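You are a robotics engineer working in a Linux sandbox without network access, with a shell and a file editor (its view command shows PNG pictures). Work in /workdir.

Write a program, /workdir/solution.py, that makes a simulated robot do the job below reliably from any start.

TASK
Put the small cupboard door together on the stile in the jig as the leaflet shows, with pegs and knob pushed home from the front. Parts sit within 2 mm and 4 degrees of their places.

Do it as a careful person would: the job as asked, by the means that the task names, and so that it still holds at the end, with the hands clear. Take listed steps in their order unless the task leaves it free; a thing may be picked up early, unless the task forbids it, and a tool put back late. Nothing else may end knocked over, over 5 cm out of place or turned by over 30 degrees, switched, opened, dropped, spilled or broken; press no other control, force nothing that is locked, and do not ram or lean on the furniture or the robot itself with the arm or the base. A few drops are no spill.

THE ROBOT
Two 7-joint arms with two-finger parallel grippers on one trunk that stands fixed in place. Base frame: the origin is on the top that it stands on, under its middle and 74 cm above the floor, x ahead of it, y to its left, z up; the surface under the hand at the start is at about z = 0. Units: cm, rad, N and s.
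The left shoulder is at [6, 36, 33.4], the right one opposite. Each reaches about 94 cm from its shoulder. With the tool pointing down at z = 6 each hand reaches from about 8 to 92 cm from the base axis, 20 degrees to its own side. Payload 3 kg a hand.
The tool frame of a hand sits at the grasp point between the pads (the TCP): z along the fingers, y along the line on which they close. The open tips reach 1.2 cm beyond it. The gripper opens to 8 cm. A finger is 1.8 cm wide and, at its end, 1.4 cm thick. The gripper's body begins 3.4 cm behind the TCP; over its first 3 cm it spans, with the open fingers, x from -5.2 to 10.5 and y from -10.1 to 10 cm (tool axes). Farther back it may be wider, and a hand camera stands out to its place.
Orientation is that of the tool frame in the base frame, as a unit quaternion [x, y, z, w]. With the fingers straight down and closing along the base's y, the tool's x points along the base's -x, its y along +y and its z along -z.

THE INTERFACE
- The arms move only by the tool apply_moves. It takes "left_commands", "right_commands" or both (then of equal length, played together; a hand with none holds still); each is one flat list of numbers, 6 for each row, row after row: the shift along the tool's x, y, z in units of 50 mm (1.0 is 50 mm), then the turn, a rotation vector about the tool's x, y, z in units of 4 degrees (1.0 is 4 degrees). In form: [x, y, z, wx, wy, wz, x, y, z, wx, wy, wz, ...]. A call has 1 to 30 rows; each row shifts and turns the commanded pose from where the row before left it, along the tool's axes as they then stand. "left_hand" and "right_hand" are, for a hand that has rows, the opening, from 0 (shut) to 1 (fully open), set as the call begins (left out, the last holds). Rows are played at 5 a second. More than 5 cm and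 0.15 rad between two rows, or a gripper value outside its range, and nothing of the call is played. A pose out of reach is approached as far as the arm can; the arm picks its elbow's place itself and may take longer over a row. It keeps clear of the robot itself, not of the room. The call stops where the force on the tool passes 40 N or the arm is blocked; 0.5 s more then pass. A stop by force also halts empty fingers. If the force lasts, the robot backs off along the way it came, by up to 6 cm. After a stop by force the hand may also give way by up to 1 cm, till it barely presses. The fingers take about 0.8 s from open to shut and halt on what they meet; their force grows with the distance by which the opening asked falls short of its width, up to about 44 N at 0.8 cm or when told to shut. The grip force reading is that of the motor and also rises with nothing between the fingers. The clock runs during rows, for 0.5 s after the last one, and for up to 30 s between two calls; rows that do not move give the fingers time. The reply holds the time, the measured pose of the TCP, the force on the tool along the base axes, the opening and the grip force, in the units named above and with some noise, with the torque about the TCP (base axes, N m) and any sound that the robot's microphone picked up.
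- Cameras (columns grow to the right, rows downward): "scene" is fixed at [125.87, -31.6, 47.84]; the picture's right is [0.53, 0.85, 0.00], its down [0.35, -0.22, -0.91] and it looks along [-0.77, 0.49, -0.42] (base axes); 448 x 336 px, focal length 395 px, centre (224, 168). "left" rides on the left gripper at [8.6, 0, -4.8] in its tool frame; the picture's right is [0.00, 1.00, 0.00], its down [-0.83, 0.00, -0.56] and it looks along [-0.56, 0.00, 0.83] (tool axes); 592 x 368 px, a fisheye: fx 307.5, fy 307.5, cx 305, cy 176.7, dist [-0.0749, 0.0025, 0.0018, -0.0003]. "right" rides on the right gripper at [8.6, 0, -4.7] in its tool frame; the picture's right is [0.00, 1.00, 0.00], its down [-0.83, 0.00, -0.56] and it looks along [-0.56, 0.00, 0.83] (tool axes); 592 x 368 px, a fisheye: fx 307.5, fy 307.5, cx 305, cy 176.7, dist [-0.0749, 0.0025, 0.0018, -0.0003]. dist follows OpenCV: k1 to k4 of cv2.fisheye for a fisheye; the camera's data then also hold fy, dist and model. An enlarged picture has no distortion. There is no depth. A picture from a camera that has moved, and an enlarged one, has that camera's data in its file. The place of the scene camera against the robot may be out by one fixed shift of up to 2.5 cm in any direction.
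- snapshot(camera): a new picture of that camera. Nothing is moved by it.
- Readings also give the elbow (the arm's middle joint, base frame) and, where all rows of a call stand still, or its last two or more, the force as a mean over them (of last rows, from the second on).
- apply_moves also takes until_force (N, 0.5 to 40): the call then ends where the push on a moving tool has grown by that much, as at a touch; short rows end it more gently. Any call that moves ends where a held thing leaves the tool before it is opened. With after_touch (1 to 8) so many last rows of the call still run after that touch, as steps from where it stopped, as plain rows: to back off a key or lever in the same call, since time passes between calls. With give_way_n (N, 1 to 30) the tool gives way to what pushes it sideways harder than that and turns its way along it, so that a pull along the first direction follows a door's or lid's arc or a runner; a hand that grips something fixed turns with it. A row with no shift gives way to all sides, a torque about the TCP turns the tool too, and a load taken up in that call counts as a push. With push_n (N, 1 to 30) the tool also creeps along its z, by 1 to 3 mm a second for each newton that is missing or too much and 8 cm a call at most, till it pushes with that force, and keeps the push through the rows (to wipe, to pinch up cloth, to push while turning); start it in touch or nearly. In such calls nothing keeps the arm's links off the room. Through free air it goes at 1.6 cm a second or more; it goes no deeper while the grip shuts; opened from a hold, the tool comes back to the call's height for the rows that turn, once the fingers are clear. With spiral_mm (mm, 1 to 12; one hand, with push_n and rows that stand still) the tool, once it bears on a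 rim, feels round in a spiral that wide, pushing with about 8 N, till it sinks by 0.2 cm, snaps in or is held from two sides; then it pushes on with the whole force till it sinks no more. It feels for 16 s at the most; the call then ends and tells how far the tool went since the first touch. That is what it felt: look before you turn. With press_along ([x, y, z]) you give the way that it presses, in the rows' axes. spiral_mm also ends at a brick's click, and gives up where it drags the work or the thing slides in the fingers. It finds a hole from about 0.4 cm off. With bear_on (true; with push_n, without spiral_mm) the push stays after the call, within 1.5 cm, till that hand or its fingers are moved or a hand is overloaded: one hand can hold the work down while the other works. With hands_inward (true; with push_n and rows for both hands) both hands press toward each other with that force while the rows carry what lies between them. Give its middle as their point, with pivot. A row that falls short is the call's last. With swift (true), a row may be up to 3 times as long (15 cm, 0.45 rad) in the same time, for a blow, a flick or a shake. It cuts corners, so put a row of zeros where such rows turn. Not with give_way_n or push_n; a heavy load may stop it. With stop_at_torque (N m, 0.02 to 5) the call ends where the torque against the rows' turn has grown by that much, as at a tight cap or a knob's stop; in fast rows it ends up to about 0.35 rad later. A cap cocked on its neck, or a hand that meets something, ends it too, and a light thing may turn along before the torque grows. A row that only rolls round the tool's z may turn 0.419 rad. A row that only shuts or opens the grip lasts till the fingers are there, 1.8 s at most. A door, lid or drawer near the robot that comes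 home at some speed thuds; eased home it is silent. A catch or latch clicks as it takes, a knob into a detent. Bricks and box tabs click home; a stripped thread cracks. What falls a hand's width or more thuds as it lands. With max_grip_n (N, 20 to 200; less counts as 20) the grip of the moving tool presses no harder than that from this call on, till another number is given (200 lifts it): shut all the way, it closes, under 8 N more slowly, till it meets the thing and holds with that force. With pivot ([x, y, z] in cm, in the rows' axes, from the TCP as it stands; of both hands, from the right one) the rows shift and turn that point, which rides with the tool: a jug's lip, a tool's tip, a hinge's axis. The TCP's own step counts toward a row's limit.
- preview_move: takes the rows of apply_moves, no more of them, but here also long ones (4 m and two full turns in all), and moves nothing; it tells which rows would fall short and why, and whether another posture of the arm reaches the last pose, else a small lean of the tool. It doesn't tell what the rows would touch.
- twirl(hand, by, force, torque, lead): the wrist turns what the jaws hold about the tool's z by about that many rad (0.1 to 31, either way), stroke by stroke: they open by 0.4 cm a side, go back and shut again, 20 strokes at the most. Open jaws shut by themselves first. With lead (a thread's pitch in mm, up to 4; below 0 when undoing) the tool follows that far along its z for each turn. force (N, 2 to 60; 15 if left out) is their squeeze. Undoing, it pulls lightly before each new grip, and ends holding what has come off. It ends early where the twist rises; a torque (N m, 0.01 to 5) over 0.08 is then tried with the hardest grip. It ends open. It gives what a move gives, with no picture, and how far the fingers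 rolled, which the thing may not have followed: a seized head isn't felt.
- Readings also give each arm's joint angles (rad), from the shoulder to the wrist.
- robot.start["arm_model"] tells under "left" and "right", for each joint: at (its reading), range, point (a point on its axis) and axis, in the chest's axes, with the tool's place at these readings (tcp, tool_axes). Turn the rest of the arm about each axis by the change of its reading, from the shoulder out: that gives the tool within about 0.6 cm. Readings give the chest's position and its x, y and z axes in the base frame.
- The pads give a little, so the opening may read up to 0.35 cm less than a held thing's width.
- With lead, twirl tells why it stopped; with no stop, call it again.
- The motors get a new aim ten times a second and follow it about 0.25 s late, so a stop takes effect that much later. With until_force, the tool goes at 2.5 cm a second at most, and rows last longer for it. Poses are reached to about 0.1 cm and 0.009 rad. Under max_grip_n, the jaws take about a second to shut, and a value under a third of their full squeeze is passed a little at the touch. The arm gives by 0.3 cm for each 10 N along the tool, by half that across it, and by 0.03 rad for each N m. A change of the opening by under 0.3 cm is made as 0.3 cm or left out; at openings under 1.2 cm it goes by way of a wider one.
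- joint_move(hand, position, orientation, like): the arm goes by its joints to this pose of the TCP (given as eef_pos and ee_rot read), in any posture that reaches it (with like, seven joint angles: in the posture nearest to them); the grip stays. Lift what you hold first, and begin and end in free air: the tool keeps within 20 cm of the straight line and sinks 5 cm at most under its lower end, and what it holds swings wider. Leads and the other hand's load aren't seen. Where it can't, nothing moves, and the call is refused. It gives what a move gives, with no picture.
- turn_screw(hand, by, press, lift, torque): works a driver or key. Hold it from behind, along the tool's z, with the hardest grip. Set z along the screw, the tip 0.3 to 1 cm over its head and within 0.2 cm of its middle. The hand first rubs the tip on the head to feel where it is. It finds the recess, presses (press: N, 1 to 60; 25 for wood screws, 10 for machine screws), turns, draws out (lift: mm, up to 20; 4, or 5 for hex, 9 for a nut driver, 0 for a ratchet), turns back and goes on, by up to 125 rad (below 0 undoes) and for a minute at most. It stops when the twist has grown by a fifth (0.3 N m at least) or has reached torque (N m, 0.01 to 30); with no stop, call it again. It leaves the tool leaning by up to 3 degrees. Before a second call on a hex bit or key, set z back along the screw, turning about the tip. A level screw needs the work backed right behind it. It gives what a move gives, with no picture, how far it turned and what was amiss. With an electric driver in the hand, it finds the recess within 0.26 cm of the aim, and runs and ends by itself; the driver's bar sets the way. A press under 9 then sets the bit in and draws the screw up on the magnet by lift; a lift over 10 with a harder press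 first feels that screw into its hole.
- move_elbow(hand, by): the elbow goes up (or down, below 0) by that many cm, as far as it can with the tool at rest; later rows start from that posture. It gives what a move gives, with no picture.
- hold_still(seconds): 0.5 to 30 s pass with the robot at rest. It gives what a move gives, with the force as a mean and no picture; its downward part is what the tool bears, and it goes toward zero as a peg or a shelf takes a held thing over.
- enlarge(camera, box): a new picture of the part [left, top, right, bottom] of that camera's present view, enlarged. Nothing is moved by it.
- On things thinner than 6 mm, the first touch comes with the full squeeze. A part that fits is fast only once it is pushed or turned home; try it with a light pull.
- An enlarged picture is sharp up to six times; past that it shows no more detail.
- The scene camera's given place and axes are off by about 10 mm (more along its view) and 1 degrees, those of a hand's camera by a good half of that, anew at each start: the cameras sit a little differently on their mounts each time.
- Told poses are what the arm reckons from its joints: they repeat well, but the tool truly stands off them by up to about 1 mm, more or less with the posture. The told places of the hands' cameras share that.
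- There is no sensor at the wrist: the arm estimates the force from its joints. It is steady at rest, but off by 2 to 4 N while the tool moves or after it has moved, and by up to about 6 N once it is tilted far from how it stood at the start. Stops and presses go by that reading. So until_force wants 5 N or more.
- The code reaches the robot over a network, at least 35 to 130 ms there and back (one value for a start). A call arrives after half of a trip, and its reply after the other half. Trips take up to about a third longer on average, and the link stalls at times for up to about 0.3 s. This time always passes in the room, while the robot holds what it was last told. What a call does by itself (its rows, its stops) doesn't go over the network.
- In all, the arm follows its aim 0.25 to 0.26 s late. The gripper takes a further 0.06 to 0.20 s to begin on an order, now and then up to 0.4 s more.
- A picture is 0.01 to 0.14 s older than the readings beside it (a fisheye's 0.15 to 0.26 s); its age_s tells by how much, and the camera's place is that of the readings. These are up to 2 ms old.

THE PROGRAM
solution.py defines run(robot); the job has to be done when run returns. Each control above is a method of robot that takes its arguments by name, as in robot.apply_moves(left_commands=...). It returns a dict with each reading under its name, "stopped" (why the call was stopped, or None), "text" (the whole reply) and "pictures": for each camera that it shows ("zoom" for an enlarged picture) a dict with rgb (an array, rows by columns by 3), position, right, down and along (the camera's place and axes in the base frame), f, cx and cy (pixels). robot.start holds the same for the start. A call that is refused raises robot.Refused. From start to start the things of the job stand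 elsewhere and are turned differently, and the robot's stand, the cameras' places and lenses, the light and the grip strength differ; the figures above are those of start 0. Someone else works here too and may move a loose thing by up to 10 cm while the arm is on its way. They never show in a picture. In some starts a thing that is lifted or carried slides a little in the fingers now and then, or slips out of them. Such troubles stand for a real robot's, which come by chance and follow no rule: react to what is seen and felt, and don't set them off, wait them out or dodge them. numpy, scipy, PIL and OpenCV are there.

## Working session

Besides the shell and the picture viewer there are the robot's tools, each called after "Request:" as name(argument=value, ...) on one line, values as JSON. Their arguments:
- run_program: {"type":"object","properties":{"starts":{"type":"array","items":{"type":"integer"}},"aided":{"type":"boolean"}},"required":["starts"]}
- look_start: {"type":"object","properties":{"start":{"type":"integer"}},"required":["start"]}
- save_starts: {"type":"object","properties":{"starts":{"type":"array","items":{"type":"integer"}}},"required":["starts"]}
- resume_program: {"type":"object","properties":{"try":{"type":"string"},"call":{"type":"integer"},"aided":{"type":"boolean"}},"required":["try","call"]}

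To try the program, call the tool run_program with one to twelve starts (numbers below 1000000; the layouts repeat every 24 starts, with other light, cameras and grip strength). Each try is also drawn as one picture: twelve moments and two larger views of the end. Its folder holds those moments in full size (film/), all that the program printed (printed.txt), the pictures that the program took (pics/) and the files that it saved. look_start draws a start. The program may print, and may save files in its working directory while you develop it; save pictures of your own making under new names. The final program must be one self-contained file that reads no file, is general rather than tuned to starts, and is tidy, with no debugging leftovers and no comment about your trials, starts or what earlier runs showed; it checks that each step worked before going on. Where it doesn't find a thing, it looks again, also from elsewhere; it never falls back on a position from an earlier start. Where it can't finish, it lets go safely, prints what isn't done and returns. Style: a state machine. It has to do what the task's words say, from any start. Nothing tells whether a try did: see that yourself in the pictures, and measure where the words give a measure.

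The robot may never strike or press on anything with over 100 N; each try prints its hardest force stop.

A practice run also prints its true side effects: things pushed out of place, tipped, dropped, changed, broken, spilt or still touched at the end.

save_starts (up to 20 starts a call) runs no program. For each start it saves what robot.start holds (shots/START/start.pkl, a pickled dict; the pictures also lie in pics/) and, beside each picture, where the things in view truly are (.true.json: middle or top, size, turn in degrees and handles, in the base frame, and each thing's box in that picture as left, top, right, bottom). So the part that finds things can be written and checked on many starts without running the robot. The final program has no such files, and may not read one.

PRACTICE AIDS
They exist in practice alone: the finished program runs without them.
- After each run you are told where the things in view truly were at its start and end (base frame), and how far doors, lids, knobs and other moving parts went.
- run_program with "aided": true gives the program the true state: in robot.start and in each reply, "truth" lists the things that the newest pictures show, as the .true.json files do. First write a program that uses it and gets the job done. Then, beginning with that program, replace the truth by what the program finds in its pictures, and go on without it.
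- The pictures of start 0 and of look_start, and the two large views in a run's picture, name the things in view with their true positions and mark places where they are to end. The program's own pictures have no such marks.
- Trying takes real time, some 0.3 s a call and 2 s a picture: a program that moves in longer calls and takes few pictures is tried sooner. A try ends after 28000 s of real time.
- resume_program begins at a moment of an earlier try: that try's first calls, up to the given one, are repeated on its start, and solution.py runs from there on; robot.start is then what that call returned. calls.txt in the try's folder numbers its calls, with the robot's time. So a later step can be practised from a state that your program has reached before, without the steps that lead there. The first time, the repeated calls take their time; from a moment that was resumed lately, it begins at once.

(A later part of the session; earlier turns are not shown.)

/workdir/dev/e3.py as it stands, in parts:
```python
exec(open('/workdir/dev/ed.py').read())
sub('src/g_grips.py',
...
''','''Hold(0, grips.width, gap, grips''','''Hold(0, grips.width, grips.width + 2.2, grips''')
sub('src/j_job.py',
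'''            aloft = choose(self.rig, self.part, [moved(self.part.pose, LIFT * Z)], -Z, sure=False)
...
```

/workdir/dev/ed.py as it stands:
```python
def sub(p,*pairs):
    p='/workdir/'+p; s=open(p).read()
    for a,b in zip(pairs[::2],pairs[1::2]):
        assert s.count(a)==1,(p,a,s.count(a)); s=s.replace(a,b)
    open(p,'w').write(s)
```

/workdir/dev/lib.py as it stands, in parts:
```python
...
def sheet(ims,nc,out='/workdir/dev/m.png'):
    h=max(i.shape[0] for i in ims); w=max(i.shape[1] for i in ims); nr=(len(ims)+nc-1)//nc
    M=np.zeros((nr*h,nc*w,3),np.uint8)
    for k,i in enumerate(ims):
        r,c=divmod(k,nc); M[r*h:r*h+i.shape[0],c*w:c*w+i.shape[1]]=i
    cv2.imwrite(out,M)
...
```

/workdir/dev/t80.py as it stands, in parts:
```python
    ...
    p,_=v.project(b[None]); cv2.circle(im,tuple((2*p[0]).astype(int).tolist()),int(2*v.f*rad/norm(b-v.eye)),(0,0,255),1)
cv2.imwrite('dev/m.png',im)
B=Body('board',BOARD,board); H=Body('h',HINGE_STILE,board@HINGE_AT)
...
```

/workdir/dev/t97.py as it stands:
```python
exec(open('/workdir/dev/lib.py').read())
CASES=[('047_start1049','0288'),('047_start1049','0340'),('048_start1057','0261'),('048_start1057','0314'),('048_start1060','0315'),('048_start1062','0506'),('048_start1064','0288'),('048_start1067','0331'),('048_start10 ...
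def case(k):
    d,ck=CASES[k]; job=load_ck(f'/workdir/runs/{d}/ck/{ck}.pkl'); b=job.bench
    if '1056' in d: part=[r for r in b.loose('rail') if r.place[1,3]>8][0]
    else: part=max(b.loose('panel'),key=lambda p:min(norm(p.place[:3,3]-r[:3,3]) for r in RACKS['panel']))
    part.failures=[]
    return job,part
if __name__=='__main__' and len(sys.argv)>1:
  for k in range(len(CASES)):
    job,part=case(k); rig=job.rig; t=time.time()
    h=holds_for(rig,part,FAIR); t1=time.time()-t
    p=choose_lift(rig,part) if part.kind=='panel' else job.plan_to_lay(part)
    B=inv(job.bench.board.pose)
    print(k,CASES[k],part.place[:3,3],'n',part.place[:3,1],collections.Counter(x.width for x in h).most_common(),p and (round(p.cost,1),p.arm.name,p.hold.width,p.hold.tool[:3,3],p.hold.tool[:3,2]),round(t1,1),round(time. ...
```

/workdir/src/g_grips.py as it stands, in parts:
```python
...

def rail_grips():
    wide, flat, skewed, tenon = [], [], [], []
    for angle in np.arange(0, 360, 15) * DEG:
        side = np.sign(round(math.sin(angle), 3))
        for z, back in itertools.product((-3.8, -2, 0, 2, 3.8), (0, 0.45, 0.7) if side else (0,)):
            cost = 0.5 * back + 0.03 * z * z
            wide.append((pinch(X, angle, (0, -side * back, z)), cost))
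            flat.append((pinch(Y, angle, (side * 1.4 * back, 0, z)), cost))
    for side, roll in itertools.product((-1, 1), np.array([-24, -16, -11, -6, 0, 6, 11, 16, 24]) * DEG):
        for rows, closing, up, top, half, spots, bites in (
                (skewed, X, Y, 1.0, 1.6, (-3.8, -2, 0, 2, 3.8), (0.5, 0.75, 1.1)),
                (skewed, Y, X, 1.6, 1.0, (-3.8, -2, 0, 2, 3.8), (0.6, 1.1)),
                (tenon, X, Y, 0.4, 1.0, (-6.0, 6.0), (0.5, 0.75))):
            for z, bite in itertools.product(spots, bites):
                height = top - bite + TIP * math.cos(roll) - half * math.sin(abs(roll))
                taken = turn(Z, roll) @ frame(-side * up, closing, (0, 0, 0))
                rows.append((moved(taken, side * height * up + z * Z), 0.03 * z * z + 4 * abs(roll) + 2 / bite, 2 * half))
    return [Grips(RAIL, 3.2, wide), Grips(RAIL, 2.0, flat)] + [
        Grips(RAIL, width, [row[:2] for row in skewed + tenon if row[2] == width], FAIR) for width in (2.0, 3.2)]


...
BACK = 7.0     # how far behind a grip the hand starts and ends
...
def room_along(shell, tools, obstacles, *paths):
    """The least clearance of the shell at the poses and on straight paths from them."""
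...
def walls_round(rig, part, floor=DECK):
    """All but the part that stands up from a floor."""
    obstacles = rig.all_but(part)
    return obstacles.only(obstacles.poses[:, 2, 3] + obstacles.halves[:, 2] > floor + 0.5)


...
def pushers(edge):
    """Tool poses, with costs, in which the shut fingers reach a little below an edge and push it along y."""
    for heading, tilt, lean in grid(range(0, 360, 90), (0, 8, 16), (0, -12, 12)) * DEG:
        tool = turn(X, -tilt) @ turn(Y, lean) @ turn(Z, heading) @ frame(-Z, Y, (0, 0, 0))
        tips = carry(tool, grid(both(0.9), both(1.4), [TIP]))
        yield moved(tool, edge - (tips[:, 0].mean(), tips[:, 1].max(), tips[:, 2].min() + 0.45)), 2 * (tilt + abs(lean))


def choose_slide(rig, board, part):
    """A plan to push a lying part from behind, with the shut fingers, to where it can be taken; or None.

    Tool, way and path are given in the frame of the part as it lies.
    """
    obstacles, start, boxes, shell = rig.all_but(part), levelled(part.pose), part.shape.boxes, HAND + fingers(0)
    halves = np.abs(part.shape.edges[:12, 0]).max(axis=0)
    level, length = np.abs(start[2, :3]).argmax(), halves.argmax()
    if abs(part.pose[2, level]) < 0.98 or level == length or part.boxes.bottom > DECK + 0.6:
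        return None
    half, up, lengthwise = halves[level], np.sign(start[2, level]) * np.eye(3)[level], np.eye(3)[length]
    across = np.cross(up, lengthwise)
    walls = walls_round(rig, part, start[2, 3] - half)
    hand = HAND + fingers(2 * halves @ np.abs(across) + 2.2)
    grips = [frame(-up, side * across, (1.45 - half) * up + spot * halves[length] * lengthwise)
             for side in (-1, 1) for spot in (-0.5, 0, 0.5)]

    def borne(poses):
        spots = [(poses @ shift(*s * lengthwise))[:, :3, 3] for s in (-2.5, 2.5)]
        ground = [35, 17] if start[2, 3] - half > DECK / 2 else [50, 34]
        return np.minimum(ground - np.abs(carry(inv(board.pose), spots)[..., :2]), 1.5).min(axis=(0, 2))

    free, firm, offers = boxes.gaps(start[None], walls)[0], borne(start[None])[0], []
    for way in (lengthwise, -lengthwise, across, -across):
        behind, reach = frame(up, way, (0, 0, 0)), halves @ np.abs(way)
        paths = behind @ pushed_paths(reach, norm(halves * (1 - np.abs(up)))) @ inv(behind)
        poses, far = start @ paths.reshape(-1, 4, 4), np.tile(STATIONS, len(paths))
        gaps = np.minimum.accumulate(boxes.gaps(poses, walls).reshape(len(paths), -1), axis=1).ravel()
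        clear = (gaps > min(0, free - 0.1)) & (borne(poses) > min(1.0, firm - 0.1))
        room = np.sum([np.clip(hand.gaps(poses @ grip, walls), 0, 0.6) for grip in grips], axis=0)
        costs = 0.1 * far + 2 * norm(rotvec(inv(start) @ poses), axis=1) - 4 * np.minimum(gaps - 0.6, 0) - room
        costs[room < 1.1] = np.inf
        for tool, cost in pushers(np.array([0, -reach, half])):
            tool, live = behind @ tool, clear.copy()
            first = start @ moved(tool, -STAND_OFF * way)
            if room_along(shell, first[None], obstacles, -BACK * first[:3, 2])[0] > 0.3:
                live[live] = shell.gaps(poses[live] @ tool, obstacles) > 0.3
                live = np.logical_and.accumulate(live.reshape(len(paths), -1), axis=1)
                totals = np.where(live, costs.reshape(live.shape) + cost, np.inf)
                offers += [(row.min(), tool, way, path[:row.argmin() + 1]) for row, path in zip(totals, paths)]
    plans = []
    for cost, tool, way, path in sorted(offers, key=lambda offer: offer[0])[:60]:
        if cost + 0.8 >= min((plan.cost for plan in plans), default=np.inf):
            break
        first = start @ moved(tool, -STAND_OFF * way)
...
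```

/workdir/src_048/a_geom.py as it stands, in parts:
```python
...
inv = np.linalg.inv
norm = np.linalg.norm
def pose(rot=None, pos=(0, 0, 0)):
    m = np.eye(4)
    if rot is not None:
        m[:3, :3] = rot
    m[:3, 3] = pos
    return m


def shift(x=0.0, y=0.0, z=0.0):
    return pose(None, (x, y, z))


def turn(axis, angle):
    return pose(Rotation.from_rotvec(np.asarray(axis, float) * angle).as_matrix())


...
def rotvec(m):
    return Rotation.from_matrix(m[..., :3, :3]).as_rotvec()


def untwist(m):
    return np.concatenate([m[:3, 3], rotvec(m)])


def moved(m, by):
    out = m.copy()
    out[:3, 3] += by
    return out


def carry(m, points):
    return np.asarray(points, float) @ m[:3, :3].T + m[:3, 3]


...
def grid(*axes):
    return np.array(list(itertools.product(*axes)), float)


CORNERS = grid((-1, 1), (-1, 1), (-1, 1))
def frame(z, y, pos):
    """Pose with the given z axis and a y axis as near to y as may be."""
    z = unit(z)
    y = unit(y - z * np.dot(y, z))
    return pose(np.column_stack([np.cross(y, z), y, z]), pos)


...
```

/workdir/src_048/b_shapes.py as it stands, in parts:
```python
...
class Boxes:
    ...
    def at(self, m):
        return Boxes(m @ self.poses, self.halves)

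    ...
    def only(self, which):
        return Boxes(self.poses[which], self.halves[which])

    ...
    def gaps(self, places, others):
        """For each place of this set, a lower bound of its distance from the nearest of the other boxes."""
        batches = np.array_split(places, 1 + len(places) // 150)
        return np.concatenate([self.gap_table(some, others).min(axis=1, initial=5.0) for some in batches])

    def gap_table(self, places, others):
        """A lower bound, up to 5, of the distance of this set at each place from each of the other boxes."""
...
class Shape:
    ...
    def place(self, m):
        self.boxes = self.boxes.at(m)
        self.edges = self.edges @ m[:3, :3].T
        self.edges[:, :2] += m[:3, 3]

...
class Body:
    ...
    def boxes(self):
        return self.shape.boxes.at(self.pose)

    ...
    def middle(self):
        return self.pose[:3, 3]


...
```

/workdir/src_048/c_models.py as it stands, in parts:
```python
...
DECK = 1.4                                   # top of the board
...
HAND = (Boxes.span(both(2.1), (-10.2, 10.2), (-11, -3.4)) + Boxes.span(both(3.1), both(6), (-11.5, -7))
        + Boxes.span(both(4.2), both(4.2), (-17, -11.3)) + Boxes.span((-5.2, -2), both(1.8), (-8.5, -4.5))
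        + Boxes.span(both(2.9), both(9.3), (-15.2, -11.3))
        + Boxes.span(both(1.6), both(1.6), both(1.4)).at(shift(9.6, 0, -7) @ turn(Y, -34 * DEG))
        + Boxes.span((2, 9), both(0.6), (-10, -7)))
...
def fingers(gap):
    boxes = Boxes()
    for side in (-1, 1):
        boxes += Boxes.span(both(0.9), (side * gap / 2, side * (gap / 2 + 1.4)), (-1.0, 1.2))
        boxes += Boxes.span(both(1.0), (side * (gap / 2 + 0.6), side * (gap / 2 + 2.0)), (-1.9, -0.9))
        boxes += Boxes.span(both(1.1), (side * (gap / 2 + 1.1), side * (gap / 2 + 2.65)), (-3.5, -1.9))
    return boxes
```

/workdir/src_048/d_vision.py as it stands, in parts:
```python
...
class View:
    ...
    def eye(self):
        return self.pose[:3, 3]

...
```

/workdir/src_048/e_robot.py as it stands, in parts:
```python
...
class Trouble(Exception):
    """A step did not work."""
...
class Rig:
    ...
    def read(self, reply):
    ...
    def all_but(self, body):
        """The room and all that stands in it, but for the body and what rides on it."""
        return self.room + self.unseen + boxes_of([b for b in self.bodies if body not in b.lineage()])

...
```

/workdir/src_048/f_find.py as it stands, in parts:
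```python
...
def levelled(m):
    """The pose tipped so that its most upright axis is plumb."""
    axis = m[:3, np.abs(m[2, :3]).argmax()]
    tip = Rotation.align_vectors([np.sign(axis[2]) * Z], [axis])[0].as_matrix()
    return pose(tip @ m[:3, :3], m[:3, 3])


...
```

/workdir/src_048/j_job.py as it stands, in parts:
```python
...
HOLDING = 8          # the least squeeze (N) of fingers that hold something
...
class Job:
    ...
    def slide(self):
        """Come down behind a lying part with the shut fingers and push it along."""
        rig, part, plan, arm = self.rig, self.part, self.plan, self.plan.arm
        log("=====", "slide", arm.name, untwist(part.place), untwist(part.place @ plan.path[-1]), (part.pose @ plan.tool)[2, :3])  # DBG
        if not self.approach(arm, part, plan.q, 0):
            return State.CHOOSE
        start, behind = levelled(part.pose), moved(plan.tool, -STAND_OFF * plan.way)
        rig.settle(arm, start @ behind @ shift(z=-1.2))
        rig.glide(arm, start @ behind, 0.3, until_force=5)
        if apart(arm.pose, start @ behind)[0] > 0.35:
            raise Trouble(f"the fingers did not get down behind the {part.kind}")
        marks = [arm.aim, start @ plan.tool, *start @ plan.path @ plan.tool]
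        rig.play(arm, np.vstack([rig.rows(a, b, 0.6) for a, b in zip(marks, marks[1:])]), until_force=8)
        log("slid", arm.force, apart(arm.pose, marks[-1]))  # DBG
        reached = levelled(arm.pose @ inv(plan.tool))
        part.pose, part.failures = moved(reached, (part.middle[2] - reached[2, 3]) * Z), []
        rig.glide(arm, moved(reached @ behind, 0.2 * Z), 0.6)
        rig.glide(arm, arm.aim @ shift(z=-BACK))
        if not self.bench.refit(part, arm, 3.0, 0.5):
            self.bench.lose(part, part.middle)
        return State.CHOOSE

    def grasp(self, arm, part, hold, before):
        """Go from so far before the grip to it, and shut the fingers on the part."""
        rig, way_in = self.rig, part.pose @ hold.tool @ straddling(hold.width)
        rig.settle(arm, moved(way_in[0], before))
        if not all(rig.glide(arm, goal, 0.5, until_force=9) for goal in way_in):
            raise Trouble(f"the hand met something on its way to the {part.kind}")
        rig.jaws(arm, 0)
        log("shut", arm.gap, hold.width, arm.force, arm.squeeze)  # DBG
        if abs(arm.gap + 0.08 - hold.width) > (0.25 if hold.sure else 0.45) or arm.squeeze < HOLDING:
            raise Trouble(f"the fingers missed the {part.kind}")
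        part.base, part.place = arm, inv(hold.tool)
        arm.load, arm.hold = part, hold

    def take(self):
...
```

```bash
cd /workdir; cat dev/t96.py; cat src/c_models.py; sed -n 1,60p src/e_robot.py
```

```text
exec(open('/workdir/dev/lib.py').read())
import inspect
src=open('/workdir/src/g_grips.py').read(); src=src[src.index('def choose_slide'):]
src=src.replace("        for tool, cost in pushers(","        print('way',start[:3,:3]@way@board.pose[:3,:3],'clear',clear.sum(),'roomy',np.isfinite(costs).sum(),'both',(clear&np.isfinite(costs)).sum(),room[clear].max(initial=0))\n        for tool, cost in pushers(")
src=src.replace("    plans = []\n","    print(len(offers),sum(np.isfinite(o[0]) for o in offers))\n    plans = []\n")
src=src.replace("                live[live] =","                print('p',end='')\n                live[live] =")
src=src.replace("            if np.isfinite(awkward[0]) and ok.all():","            print(arm.name,awkward,ok.mean())\n            if np.isfinite(awkward[0]) and ok.all():")
exec(src)
job=load_ck(f'/workdir/runs/048_start1056/ck/0079.pkl'); rig=job.rig; bench=job.bench
part=[r for r in bench.loose('rail') if r.place[1,3]>8][0]
choose_slide(rig,bench.board,part)


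# ----------------------------------------------------------------------------
# The things of the job. Board frame: x along the stiles, y from the door's
# front to its back, z up from the table.
# ----------------------------------------------------------------------------
DECK = 1.4                                   # top of the board
HINGE_AT = shift(0, 5, 6)                    # the hinge stile in the board frame
JOINTS = (-10.0, 0.0, 10.0)                  # mortises along a stile
SOCKETS = [(-25.0, y) for y in (-10.0, -1.0, 8.0)]
SOCKET_TOP = 4.0
PANEL_RACKS = [(25.0, 4.0), (25.0, 11.5)]
PEG_CRADLES = [(x, -11.5) for x in (18.5, 23.0, 27.5, 32.0)]
KNOB_CRADLE = (25.0, -4.5)
CRADLE_TOP = 3.2
SHANK = 1.9                                  # length of a peg's or the knob's shank
GROOVE = 0.32                                # half the width of a groove
HOLE = 0.3                                   # from a stile's middle to its holes
RACKS = {"stile": [shift(0, -11, 3) @ turn(X, math.pi)], "panel": [shift(x, y, 6.45) for x, y in PANEL_RACKS],
         "peg": [shift(x, y, CRADLE_TOP) for x, y in PEG_CRADLES], "knob": [shift(*KNOB_CRADLE, CRADLE_TOP)]}
LEAFLET_SLOPE = shift(0, 0, 0.15) @ turn(X, 60.5 * DEG)


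def stile_shape(holes, foot=-1.6):
    """Mortises and groove toward +z."""
    s = Shape()
    s.block(both(13), both(1), (foot, 1.6), tone=1)
    s.boxes = (Boxes.span(both(13), both(1), (foot, 1.0)) + Boxes.span(both(13), (-1, -0.42), (foot, 1.6))
               + Boxes.span(both(13), (0.42, 1), (foot, 1.6)))
    side = [(-11.04, 0.42), (-8.96, 0.42), (-8.96, GROOVE), (-1.04, GROOVE), (-1.04, 0.42)]
    side += [(-x, y) for x, y in side[::-1]]
    s.mark([(x, y, 1.6) for x, y in side] + [(x, -y, 1.6) for x, y in side[::-1]], Z)
    for face in (-1, 1):
        for x in (-11.04, -8.96, -1.04, 1.04, 8.96, 11.04):
            s.edge((x, face * GROOVE, 1.6), (x, face * GROOVE, 1.0), -face * Y, -face * Y)
        for x in holes:
            s.hole((x, face, HOLE), face * Y, 0.33 if x else 0.38)
    return s


def rail_shape(grooves=()):
    """Length along z, width along x, with grooves on the named sides."""
    s = Shape()
    s.block(both(1.6), both(1), both(4.5), tone=1)
    for end in (-1, 1):
        s.boxes += Boxes.span(both(1), both(0.4), (4.4 * end, 6.8 * end))
        s.loft([oblong(both(1), both(0.4), 4.5 * end), oblong(both(1), both(0.4), 6.75 * end),
                oblong(both(0.85), both(0.25), 6.9 * end)], ends=(False, True), tone=1)
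        for face in (-1, 1):
            s.hole((0, 0.4 * face, (6.1 - HOLE) * end), face * Y, 0.335)
    for side, y in itertools.product(grooves, both(GROOVE)):
        s.edge((1.6 * side, y, -4.5), (1.6 * side, y, 4.5), side * X, side * X)
        for end in (-1, 1):
            s.edge((1.6 * side, y, 4.5 * end), (side, y, 4.5 * end), end * Z, end * Z)
    return s


def panel_shape():
    """Height along z, width along x, a raised field on both faces."""
    s = Shape()
    s.block(both(3.92), both(0.25), both(5.05), tone=1)
    s.boxes += Boxes.span(both(2.25), both(0.65), both(3.4)) + Boxes.span(both(2.65), both(0.45), both(3.8))
    return s


def pin_shape(head, radius):
    """The shank along +y from the shoulder at the origin."""
    s = Shape()
    s.turned(head + [(0, radius), (SHANK - 0.15, radius), (SHANK, radius - 0.15)])
    return s


def board_shape():
    s = Shape()
    s.boxes += Boxes.span(both(35), both(17), (0, DECK))
    for a, b in zip(oblong(both(35), both(17), DECK), np.roll(oblong(both(35), both(17), DECK), -1, axis=0)):
        s.edge(a, b, Z, Z, warm=np.cross(b - a, Z))
    s.block(both(14), (2.8, 7.2), (DECK, 5.2), skip=-Z)
    s.block(both(14), (6.03, 7.2), (5.2, 7.2), skip=-Z)
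    for x, y in SOCKETS:
        s.block(both(2.4, x), both(1.6, y), (DECK, SOCKET_TOP), skip=-Z)
        s.mark(oblong(both(1.05, x), both(0.44, y), SOCKET_TOP), Z)
    for (x, y), side in itertools.product(PANEL_RACKS, (-1, 1)):
        s.block((x + 3.03 * side, x + 4.83 * side), both(1.1, y), (DECK, 3.9), skip=-Z, solid=False)
        for inner, across in ((4.0, both(1.1, y)), (3.03, (y - 1.1, y - 0.3)), (3.03, (y + 0.3, y + 1.1))):
            s.boxes += Boxes.span((x + inner * side, x + 4.83 * side), across, (DECK, 3.9))
    for (x, y), side in itertools.product(PEG_CRADLES + [KNOB_CRADLE], (-1, 1)):
        s.block((x + 0.33 * side, x + 0.8 * side), (y + 0.4, y + 1.7), (DECK, CRADLE_TOP), skip=-Z)
    for x, y in PEG_CRADLES:
        s.boxes += Boxes.span(both(0.25, x), (y - 0.9, y - 0.3), (DECK, 2.55))
    s.boxes += Boxes.span(both(0.25, KNOB_CRADLE[0]), both(0.3, KNOB_CRADLE[1] - 1.65), (DECK, 2.1))
    return s


def leaflet_shape():
    """The sheet rises from its front edge, at the origin, toward +y."""
    s = Shape()
    s.mark(oblong(both(21), (0, 29.7), 0), Z)
    s.boxes += Boxes.span(both(21), (0, 30.3), (-0.5, 0))
    s.place(LEAFLET_SLOPE)
    for y in (3, 7, 11, 15):
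        s.boxes += Boxes.span(both(21), (y, 19.3), (0, 1.7 * y))
    return s


BOARD, LEAFLET = board_shape(), leaflet_shape()
HINGE_STILE, KNOB_STILE = stile_shape(JOINTS[::2], foot=-0.8), stile_shape(JOINTS)
RAIL, END_RAIL, MIDDLE_RAIL, PANEL = rail_shape(), rail_shape([1]), rail_shape([-1, 1]), panel_shape()
PEG = pin_shape([(-1.2, 0.45), (-0.95, 0.65), (0, 0.65)], 0.3)
KNOB = pin_shape([(-2.4, 0.58), (-2.0, 1.1), (-1.3, 1.1), (-0.7, 0.55), (-0.15, 0.8), (0, 0.8)], 0.35)

# The hand in its tool frame: body, neck, flange, counter box, the wrist's grip and cable, camera and its stalk.
HAND = (Boxes.span(both(2.1), (-10.2, 10.2), (-11, -3.4)) + Boxes.span(both(3.1), both(6), (-11.5, -7))
        + Boxes.span(both(4.2), both(4.2), (-17, -11.3)) + Boxes.span((-5.2, -2), both(1.8), (-8.5, -4.5))
        + Boxes.span(both(2.9), both(9.3), (-15.2, -11.3))
        + Boxes.span(both(1.6), both(1.6), both(1.4)).at(shift(9.6, 0, -7) @ turn(Y, -34 * DEG))
        + Boxes.span((2, 9), both(0.6), (-10, -7)))
CAMERA_MOUNT = frame(np.array([-0.562, 0, 0.827]), np.array([-0.827, 0, -0.562]), (8.6, 0, -4.75))


def fingers(gap):
    boxes = Boxes()
    for side in (-1, 1):
        boxes += Boxes.span(both(0.9), (side * gap / 2, side * (gap / 2 + 1.4)), (-1.0, 1.2))
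        boxes += Boxes.span(both(1.0), (side * (gap / 2 + 0.6), side * (gap / 2 + 2.0)), (-1.9, -0.9))
        boxes += Boxes.span(both(1.1), (side * (gap / 2 + 1.1), side * (gap / 2 + 2.65)), (-3.5, -1.9))
    return boxes


# ----------------------------------------------------------------------------
# The arms: clearance, paths, moves and pictures
# ----------------------------------------------------------------------------
class Trouble(Exception):
    """A step did not work."""


class NoWay(Trouble):
    """An arm cannot get to where it should."""


class Knock(Trouble):
    """An arm met something in what should have been free air."""


class Arm(Body):
    """One arm. As a body it is its tool frame, on which a held part rides."""

    def __init__(self, name, model, chest):
        super().__init__(name, None, np.eye(4))
        self.name, self.chain = name, Chain(model, chest)
        self.lens = Lens()
        self.q, self.gap, self.squeeze = self.chain.at, 8.0, 0.0
        self.aim = None                       # the pose last commanded, from which rows go on
        self.load, self.hold = None, None     # the part in the hand, and how it was taken
        shoulder, _, upper, elbow, wrist, _, flange = self.chain.points
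        bend, back = self.chain.axes[3], -self.chain.tool[:3, 2]
        side = self.chain.axes[5] * np.sign(-shoulder[1])     # each forearm bows inward, round the wrist
        fore = self.chain.axes[4] * np.sign(self.chain.axes[4] @ (wrist - elbow))
        balls = [(1, shoulder + s * (upper - shoulder), 6.3) for s in (0.45, 0.7, 0.95)]
        balls += [(2, elbow + s * bend, 5.8) for s in (-6, 0, 6)]
        balls += [(4, wrist - s * fore + t * side, r) for s, t, r in
                  ((35, 0, 5.8), (29, 0, 5.8), (23, 0, 5.6), (18, 5, 4.6), (12, 8, 4), (6, 9, 4), (0, 8, 5.2))]
        balls += [(5, wrist + s * side, 5.2) for s in (-1, 3)]
        balls += [(5, flange + s * back, 4.8) for s in (7.5, 11, 14.5)]
        self.ball_links, self.ball_points, self.ball_radii = (np.array(c) for c in zip(*balls))
        self.column = Boxes.span(both(8, shoulder[0]), both(8, shoulder[1]), (0, shoulder[2] + 6))
        self.column += Boxes.span((shoulder[0] - 16, shoulder[0] + 9), both(10, shoulder[1]), (0, 14))

    def balls(self, links):
        m = links[:, self.ball_links]
        return np.einsum("nkab,kb->nka", m[..., :3, :3], self.ball_points) + m[..., :3, 3]

    def limbs(self, q=None, swell=0.9):
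        """Boxes round the links."""
        links = self.chain.links(self.q if q is None else q)
        poses = links[0, self.ball_links].copy()
        poses[:, :3, 3] = self.balls(links)[0]
        return Boxes(poses, swell * self.ball_radii[:, None] * np.ones(3))

    @property
    def boxes(self):
        return (HAND + fingers(self.gap)).at(self.pose) + self.limbs()


class Rig:
    """The robot, and the bodies that it has to keep clear of."""
```

```bash
cd /workdir; export OMP_NUM_THREADS=1; python3 - <<'E'
exec(open('dev/ed.py').read())
sub('src/j_job.py',
"""        if abs(arm.gap + 0.08 - hold.width) > (0.25 if hold.sure else 0.45) or arm.squeeze < HOLDING:
            raise Trouble(f"the fingers missed the {part.kind}")
        part.base, part.place = arm, inv(hold.tool)
        arm.load, arm.hold = part, hold
""",
"""        if abs(arm.gap + 0.08 - hold.width) > (0.25 if hold.sure else 0.5) or arm.squeeze < HOLDING:
            raise Trouble(f"the fingers missed the {part.kind}")
        part.base, part.place = arm, squared(inv(hold.tool)) if part.kind == "panel" else inv(hold.tool)
        arm.load, arm.hold = part, hold if hold.sure else hold._replace(width=arm.gap)
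""")
sub('src/g_grips.py',
"""def rail_grips():""",
'''def squared(place):
    """A part's place in the hand once the fingers have turned its nearest faces flat to them."""
    normal = place[:3, np.abs(place[1, :3]).argmax()]
    return turn(np.cross(normal, Y) * np.sign(normal[1]), 1.0) @ place


def rail_grips():''')
E
cat > dev/t98.py <<'E'
exec(open('/workdir/dev/t97.py').read().split("if __name__")[0])
import matplotlib; matplotlib.use('Agg'); import matplotlib.pyplot as plt
from scipy.spatial import ConvexHull
fig,axs=plt.subplots(3,2,figsize=(16,15))
for ax,k in zip(axs.ravel(),(1,4,6,7,8,9)):
    job,part=case(k); B=inv(job.bench.board.pose)
    for b in job.bench.bodies:
        bx=b.boxes.at(B)
        for P,H in zip(bx.poses,bx.halves):
            c=carry(P,CORNERS*H); h=ConvexHull(c[:,:2],qhull_options='QJ')
            ax.fill(*c[h.vertices,:2].T,fill=b is part,ec='r' if b is part else 'k',alpha=.5,lw=.6)
    c=carry(part.place,CORNERS*[3.92,.25,5.05]); 
    ax.set_title(f'{k} {CASES[k]} mid {part.place[:3,3].round(1)} z {c[:,2].min():.1f}..{c[:,2].max():.1f} n {part.place[:3,1].round(2)}'); ax.set_aspect('equal'); ax.set_xlim(-40,40); ax.set_ylim(-22,30)
plt.tight_layout(); plt.savefig('dev/m.png',dpi=80)
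E
python3 dev/t98.py
```

```text
Traceback (most recent call last):
  File "/workdir/dev/t98.py", line 2, in <module>
    import matplotlib; matplotlib.use('Agg'); import matplotlib.pyplot as plt
    ^^^^^^^^^^^^^^^^^
ModuleNotFoundError: No module named 'matplotlib'
```

```bash
cd /workdir; export OMP_NUM_THREADS=1; cat > dev/t98.py <<'E'
exec(open('/workdir/dev/t97.py').read().split("if __name__")[0])
def plan_view(job,part,extra=(),s=8):
    B=inv(job.bench.board.pose); im=np.full((52*s,84*s,3),255,np.uint8)
    items=[(b.boxes,(0,0,255) if b is part else (90,90,90)) for b in job.bench.bodies]+list(extra)
    for bx,col in items:
        bx=bx.at(B)
        for P,H in zip(bx.poses,bx.halves):
            c=carry(P,CORNERS*H); p=np.column_stack([(c[:,0]+42)*s,(30-c[:,1])*s]).astype('f4')
            cv2.polylines(im,[cv2.convexHull(p).astype('i4')],True,col,1)
    c=carry(part.place,CORNERS*[3.92,.25,5.05])
    cv2.putText(im,f'mid {part.place[:3,3].round(1)} z {c[:,2].min():.1f}..{c[:,2].max():.1f} n {part.place[:3,1].round(2)}',(5,15),0,.5,(200,0,0),1)
    return im
if __name__=='__main__' and len(sys.argv)>1:
    sheet([plan_view(*case(k)) for k in (1,4,6,7,8,9)],2)
E
python3 dev/t98.py 1
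```

```text
(no output)
```

View /workdir/dev/m.png

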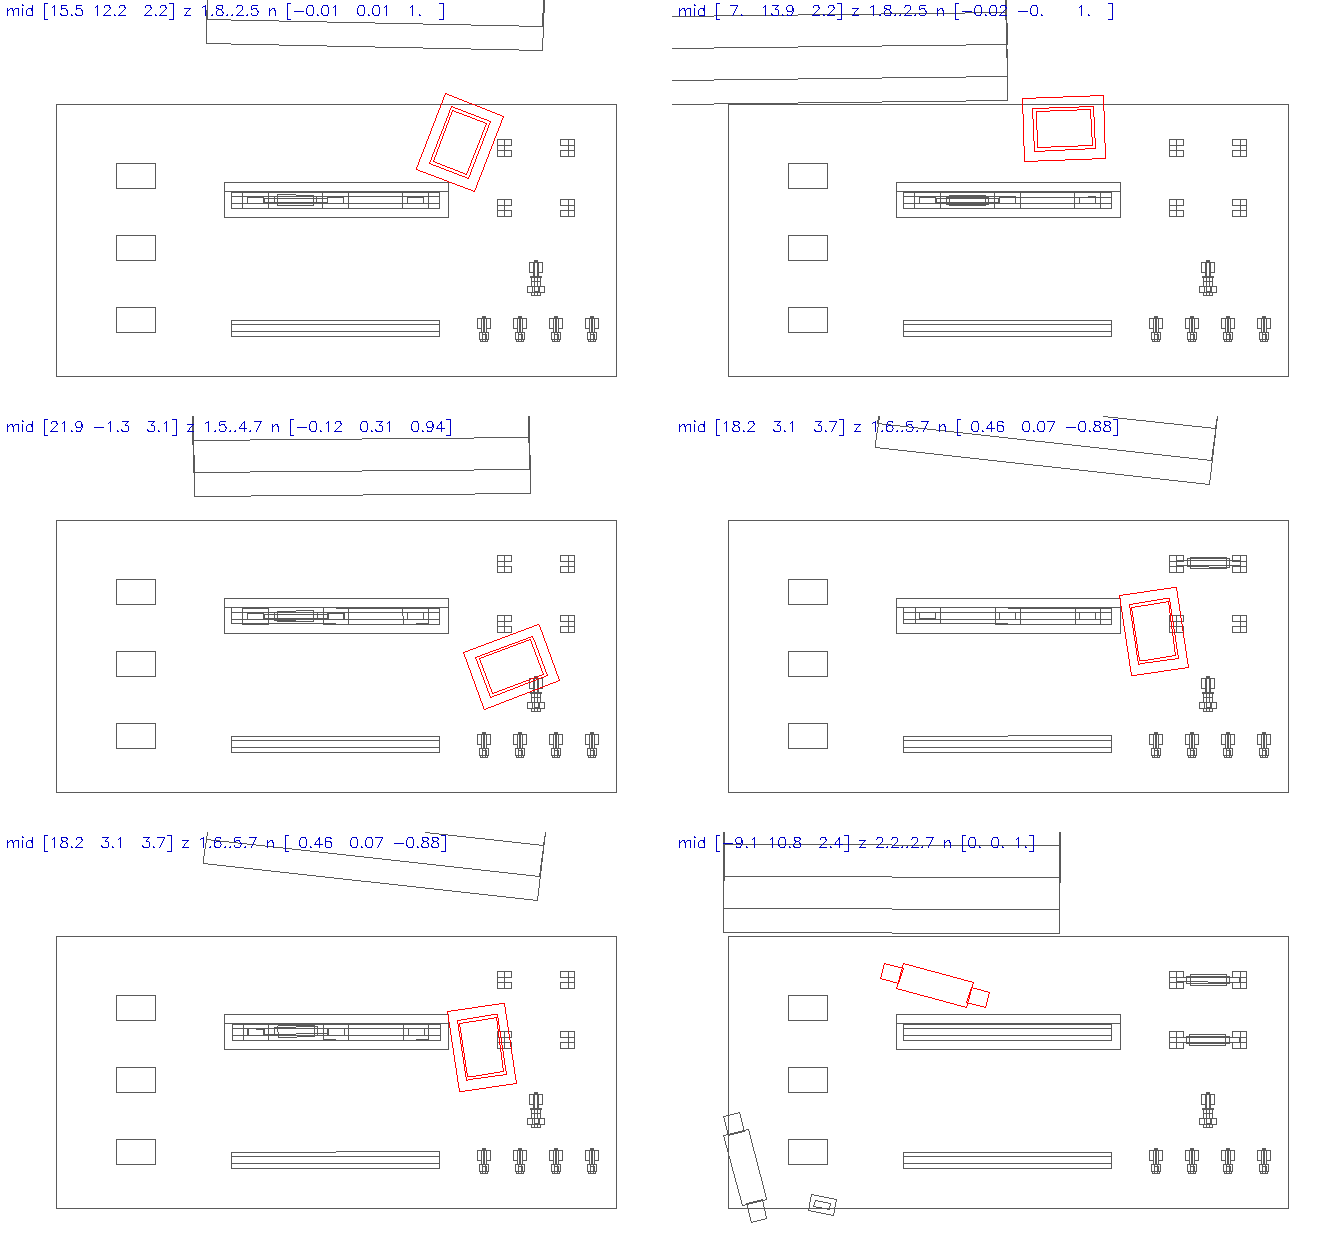

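```bash
cd /workdir; grep -n "def levelled" -A12 src/*.py; sed -n '/^class Boxes/,/^class Shape/p' src/b_shapes.py
```

```text
src/f_find.py:211:def levelled(m):
src/f_find.py-212-    """The pose tipped so that its most upright axis is plumb."""
src/f_find.py-213-    axis = m[:3, np.abs(m[2, :3]).argmax()]
src/f_find.py-214-    tip = Rotation.align_vectors([np.sign(axis[2]) * Z], [axis])[0].as_matrix()
src/f_find.py-215-    return pose(tip @ m[:3, :3], m[:3, 3])
src/f_find.py-216-
src/f_find.py-217-
src/f_find.py-218-def find_part(kind, shape, views, board, known, rng, near, within):
src/f_find.py-219-    """The pose of a shape, lying anyhow so far from a point, that the known bodies do not account for; or None.
src/f_find.py-220-
src/f_find.py-221-    A heap fills more of the hull than one part does, so the last round also seeks round each guess.
src/f_find.py-222-    """
src/f_find.py-223-    extent = np.ptp(shape.edges[:, 0], axis=0)
class Boxes:
    """A set of oriented boxes."""

    def __init__(self, poses=(), halves=()):
        self.poses = np.array(poses, float).reshape(-1, 4, 4)
        self.halves = np.array(halves, float).reshape(-1, 3)

    @staticmethod
    def span(x, y, z):
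        low, high = np.sort(np.array([x, y, z], float), axis=1).T
        return Boxes([shift(*(low + high) / 2)], [(high - low) / 2])

    def __add__(self, other):
        return Boxes(np.concatenate([self.poses, other.poses]), np.concatenate([self.halves, other.halves]))

    def __len__(self):
        return len(self.halves)

    def at(self, m):
        return Boxes(m @ self.poses, self.halves)

    def grown(self, by):
        return Boxes(self.poses, np.maximum(self.halves + by, 0.01))

    def only(self, which):
        return Boxes(self.poses[which], self.halves[which])

    @property
    def bottom(self):
        """The height of the lowest corner."""
        return (self.poses[:, 2, 3] - (np.abs(self.poses[:, 2, :3]) * self.halves).sum(axis=1)).min()

    def local(self, points):
        """The points in each box's frame: (boxes, points, 3)."""
        return (points[None] - self.poses[:, None, :3, 3]) @ self.poses[:, :3, :3]

    def distances(self, points):
        """Signed distance of each point from each box: (boxes, points)."""
        d = np.abs(self.local(points)) - self.halves[:, None]
        return norm(np.maximum(d, 0), axis=2) + np.minimum(d.max(axis=2), 0)

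    def hide(self, eye, points):
        """Which of the points lie behind a box, seen from the eye."""
        hidden = np.zeros(len(points), bool)
        for m, half in zip(self.poses, self.halves):
            start = (eye - m[:3, 3]) @ m[:3, :3]
            way = (points - eye) @ m[:3, :3]
            way[np.abs(way) < 1e-9] = 1e-9
            middle, width = -start / way, half / np.abs(way)
            enter, leave = (middle - width).max(axis=1), (middle + width).min(axis=1)
            hidden |= (enter < leave) & (enter < 1) & (leave > 0)
        return hidden

    def gaps(self, places, others):
        """For each place of this set, a lower bound of its distance from the nearest of the other boxes."""
        batches = np.array_split(places, 1 + len(places) // 150)
        return np.concatenate([self.gap_table(some, others).min(axis=1, initial=5.0) for some in batches])

    def gap_table(self, places, others):
        """A lower bound, up to 5, of the distance of this set at each place from each of the other boxes."""
        mine = places[:, None] @ self.poses[None]
        best = np.full((len(places), len(others)), 5.0)
        if not len(others) or not len(self) or not len(places):
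            return best
        near = others.distances(mine[..., :3, 3].reshape(-1, 3)).reshape(len(others), len(places), -1)
        o, n, k = np.nonzero(near - norm(self.halves, axis=1) < 3)
        back = others.poses[o, :3, :3].transpose(0, 2, 1)
        rot = back @ mine[n, k, :3, :3]
        t = np.einsum("nab,nb->na", back, mine[n, k, :3, 3] - others.poses[o, :3, 3])
        a, b, size = others.halves[o], self.halves[k], np.abs(rot)
        gap = np.maximum((np.abs(t) - a - np.einsum("nab,nb->na", size, b)).max(axis=1),
                         (np.abs(np.einsum("nab,na->nb", rot, t)) - b
                          - np.einsum("nab,na->nb", size, a)).max(axis=1))
        for i, j in itertools.product(range(3), range(3)):
            i1, i2, j1, j2 = (i + 1) % 3, (i + 2) % 3, (j + 1) % 3, (j + 2) % 3
            length = np.hypot(rot[:, i1, j], rot[:, i2, j])
            across = (np.abs(t[:, i2] * rot[:, i1, j] - t[:, i1] * rot[:, i2, j])
                      - a[:, i1] * size[:, i2, j] - a[:, i2] * size[:, i1, j]
                      - b[:, j1] * size[:, i, j2] - b[:, j2] * size[:, i, j1])
            gap = np.where(length > 0.05, np.maximum(gap, across / np.maximum(length, 0.05)), gap)
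        np.minimum.at(best, (n, o), gap)
        return best


class Shape:
```

```bash
cd /workdir; export OMP_NUM_THREADS=1; python3 - <<'E'
exec(open('dev/ed.py').read())
sub('src/g_grips.py',
"grid(range(0, 360, 90), (0, 8, 16), (0, -12, 12))", "grid(range(0, 360, 90), (0, 8, 16, -14), (0, -12, 12))",
"), 2 * (tilt + abs(lean))", "), 2 * (abs(tilt) + abs(lean)) + (tilt < 0)",
'''def choose_slide(rig, board, part):
    """A plan to push a lying part from behind, with the shut fingers, to where it can be taken; or None.

    Tool, way and path are given in the frame of the part as it lies.
    """
    obstacles, start, boxes, shell = rig.all_but(part), levelled(part.pose), part.shape.boxes, HAND + fingers(0)
    halves = np.abs(part.shape.edges[:12, 0]).max(axis=0)
    level, length = np.abs(start[2, :3]).argmax(), halves.argmax()
    if abs(part.pose[2, level]) < 0.98 or level == length or part.boxes.bottom > DECK + 0.6:
        return None
    half, up, lengthwise = halves[level], np.sign(start[2, level]) * np.eye(3)[level], np.eye(3)[length]
    across = np.cross(up, lengthwise)
    walls = walls_round(rig, part, start[2, 3] - half)
    hand = HAND + fingers(2 * halves @ np.abs(across) + 2.2)
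    grips = [frame(-up, side * across, (1.45 - half) * up + spot * halves[length] * lengthwise)
             for side in (-1, 1) for spot in (-0.5, 0, 0.5)]

    def borne(poses):
        spots = [(poses @ shift(*s * lengthwise))[:, :3, 3] for s in (-2.5, 2.5)]
        ground = [35, 17] if start[2, 3] - half > DECK / 2 else [50, 34]
        return np.minimum(ground - np.abs(carry(inv(board.pose), spots)[..., :2]), 1.5).min(axis=(0, 2))

    free, firm, offers = boxes.gaps(start[None], walls)[0], borne(start[None])[0], []
''',
'''def floor_under(part):
    return DECK if part.boxes.bottom > DECK / 2 else 0.0


def lying(board, part):
    """The part's pose if it lay flat, where it is, on the board or the table."""
    place = levelled(part.place)
    return board.pose @ moved(place, (floor_under(part) - part.shape.boxes.at(place).bottom) * Z)


def choose_slide(rig, board, part):
    """A plan to push a part with the shut fingers to where it can be taken, or off what it is propped on; or None.

    Tool, way and path are given in the frame of the part as it would lie.
    """
    obstacles, start, boxes, shell = rig.all_but(part), lying(board, part), part.shape.boxes, HAND + fingers(0)
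    halves = np.abs(part.shape.edges[:12, 0]).max(axis=0)
    level, length = np.abs(start[2, :3]).argmax(), halves.argmax()
    if halves[level] > 2 or part.middle[2] > 6:
        return None
    half, up, lengthwise = halves[level], np.sign(start[2, level]) * np.eye(3)[level], np.eye(3)[length]
    across = np.cross(up, lengthwise)
    walls = walls_round(rig, part, floor_under(part))
    propping = (boxes.gap_table(start[None], walls)[0] < 0) & (part.middle[2] - start[2, 3] > 0.4)
    props, walls = walls.only(propping), walls.only(~propping)
    hand = HAND + fingers(2 * halves @ np.abs(across) + 2.2)
    rolls = (0, -0.2, 0.2) if part.kind == "rail" else (0,)
    grips = [(turn(lengthwise, roll) @ frame(-up, side * across, (1.45 + 5 * abs(roll) - half) * up + spot * lengthwise),
              0.4 if roll else 1) for roll, side, spot in grid(rolls, (-1, 1), halves[length] * np.array([-0.5, 0, 0.5]))]

    def borne(poses):
        spots = [(poses @ shift(*s * lengthwise))[:, :3, 3] for s in (-2.5, 2.5)]
        ground = [35, 17] if floor_under(part) else [50, 34]
        return np.minimum(ground - np.abs(carry(inv(board.pose), spots)[..., :2]), 1.5).min(axis=(0, 2))

    free, firm, offers = boxes.gaps(start[None], walls)[0], borne(start[None])[0], []
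''',
'''        room = np.sum([np.clip(hand.gaps(poses @ grip, walls), 0, 0.6) for grip in grips], axis=0)
        costs = 0.1 * far + 2 * norm(rotvec(inv(start) @ poses), axis=1) - 4 * np.minimum(gaps - 0.6, 0) - room
        costs[room < 1.1] = np.inf
''',
'''        room = sum(worth * np.clip(hand.gaps(poses @ grip, walls + props), 0, 0.6) for grip, worth in grips)
        costs = 0.1 * far + 2 * norm(rotvec(inv(start) @ poses), axis=1) - 4 * np.minimum(gaps - 0.6, 0) - room
        costs[boxes.gaps(poses, props) < 0.6 if props else room < 1.1] = np.inf
''',
'''            if room_along(shell, first[None], obstacles, -BACK * first[:3, 2])[0] > 0.3:
''',
'''            if room_along(shell, first[None], obstacles + part.boxes, -BACK * first[:3, 2])[0] > 0.25:
''',
"shell.gaps(poses[live] @ tool, obstacles) > 0.3","shell.gaps(poses[live] @ tool, obstacles) > 0.25")
sub('src/j_job.py',
"start, behind = levelled(part.pose), moved(","start, behind = lying(self.bench.board, part), moved(",
"moved(reached, (part.middle[2] - reached[2, 3]) * Z), []","moved(reached, (start - reached)[2, 3] * Z), []")
E
cat > dev/t99.py <<'E'
exec(open('/workdir/dev/t98.py').read().split("if __name__")[0])
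ims=[]
for k in map(int,sys.argv[1:]):
    job,part=case(k); t=time.time(); s=choose_slide(job.rig,job.bench.board,part); st=lying(job.bench.board,part)
    print(k,s and (round(s.cost,1),s.arm.name,untwist(inv(job.bench.board.pose)@st@s.path[-1]),(st@s.tool)[2,:3]),round(time.time()-t,1))
    ex=[(part.shape.boxes.at(st@s.path[-1]),(0,160,0)),((HAND+fingers(0)).at(st@s.tool),(255,0,0))] if s else []
    ims.append(plan_view(job,part,ex))
sheet(ims,2)
E
python3 dev/t99.py 1 4 6 7 8 9
```

```text
Traceback (most recent call last):
  File "/workdir/dev/t99.py", line 1, in <module>
    exec(open('/workdir/dev/t98.py').read().split("if __name__")[0])
    ~~~~^^^^^^^^^^^^^^^^^^^^^^^^^^^^^^^^^^^^^^^^^^^^^^^^^^^^^^^^^^^^
  File "<string>", line 1
    exec(open('/workdir/dev/t97.py').read().split("
                                                  ^
SyntaxError: unterminated string literal (detected at line 1)
```

View /workdir/dev/m.png

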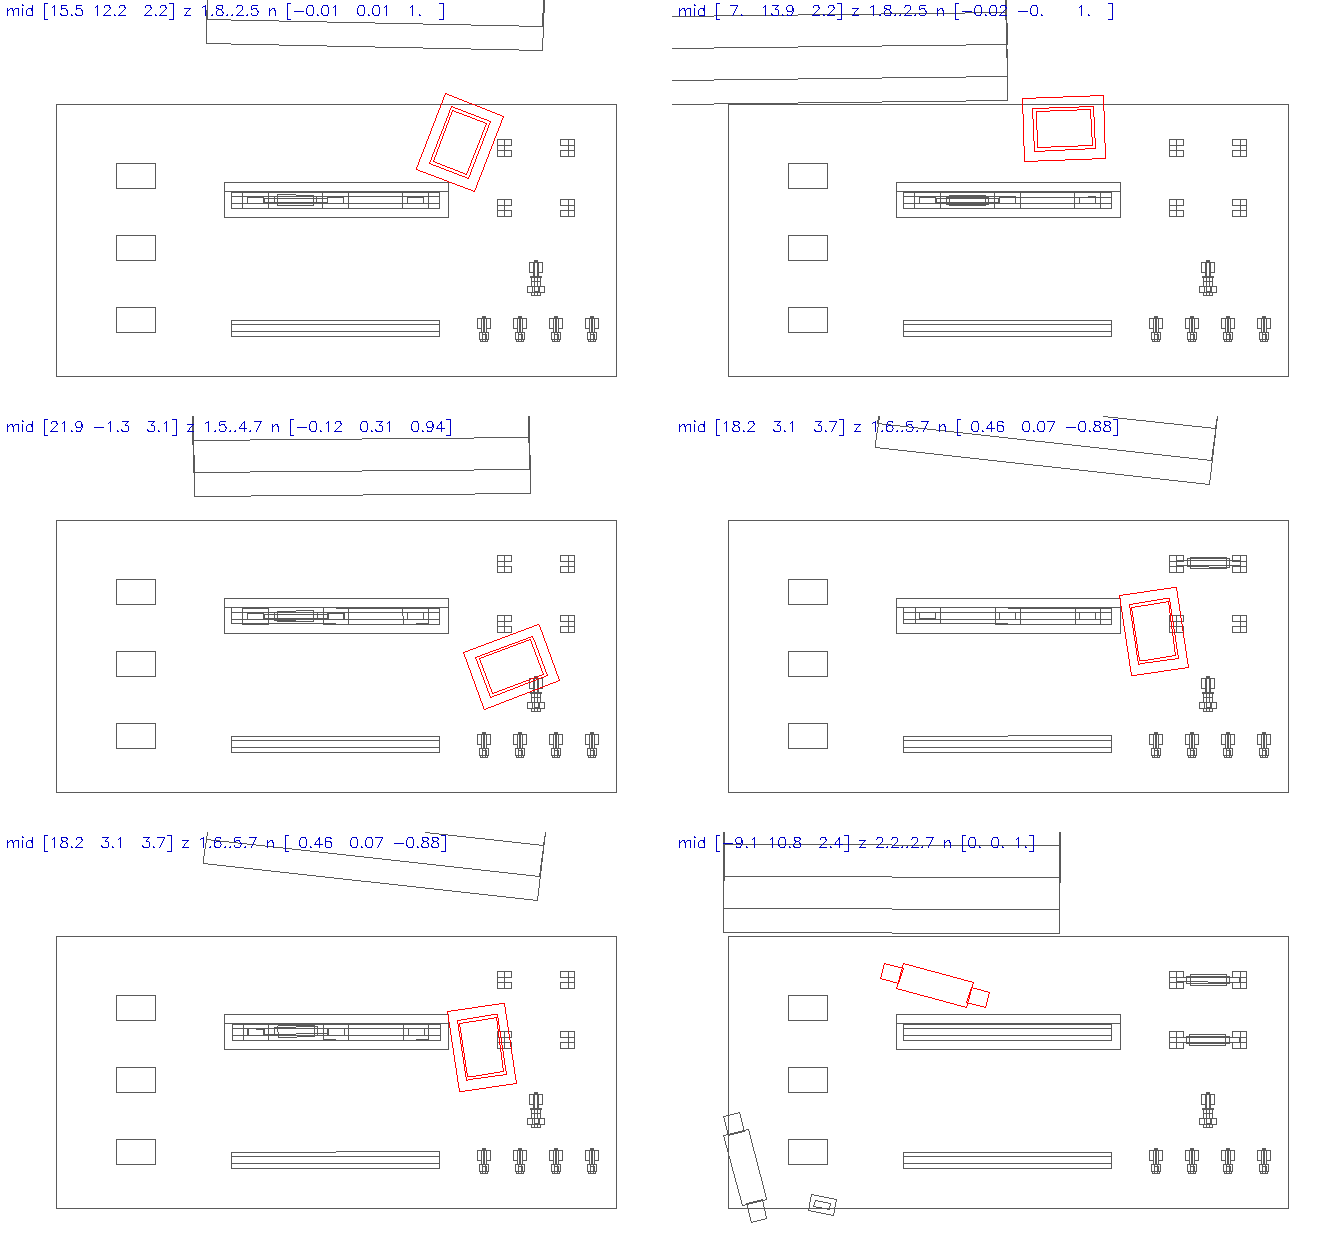

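```bash
cd /workdir; export OMP_NUM_THREADS=1; python3 - <<'E'
s=open('dev/t97.py').read().split("if __name__")[0]
t=open('dev/t98.py').read().split('\n',1)[1].split("if __name__")[0]
open('dev/cases.py','w').write(s+t)
u=open('dev/t99.py').read().split('\n',1)[1]
open('dev/t99.py','w').write("exec(open('/workdir/dev/cases.py').read())\n"+u)
E
python3 dev/t99.py 1 4 6 7 8 9
```

```text
1 None 3.1
4 None 4.0
6 (np.float64(2.3), 'right', array([17.718, -2.887,  2.05 ,  1.019,  1.466,  1.466]), array([ 0.001,  0.204, -0.979])) 3.6
7 None 3.6
8 None 5.3
9 None 8.7
```

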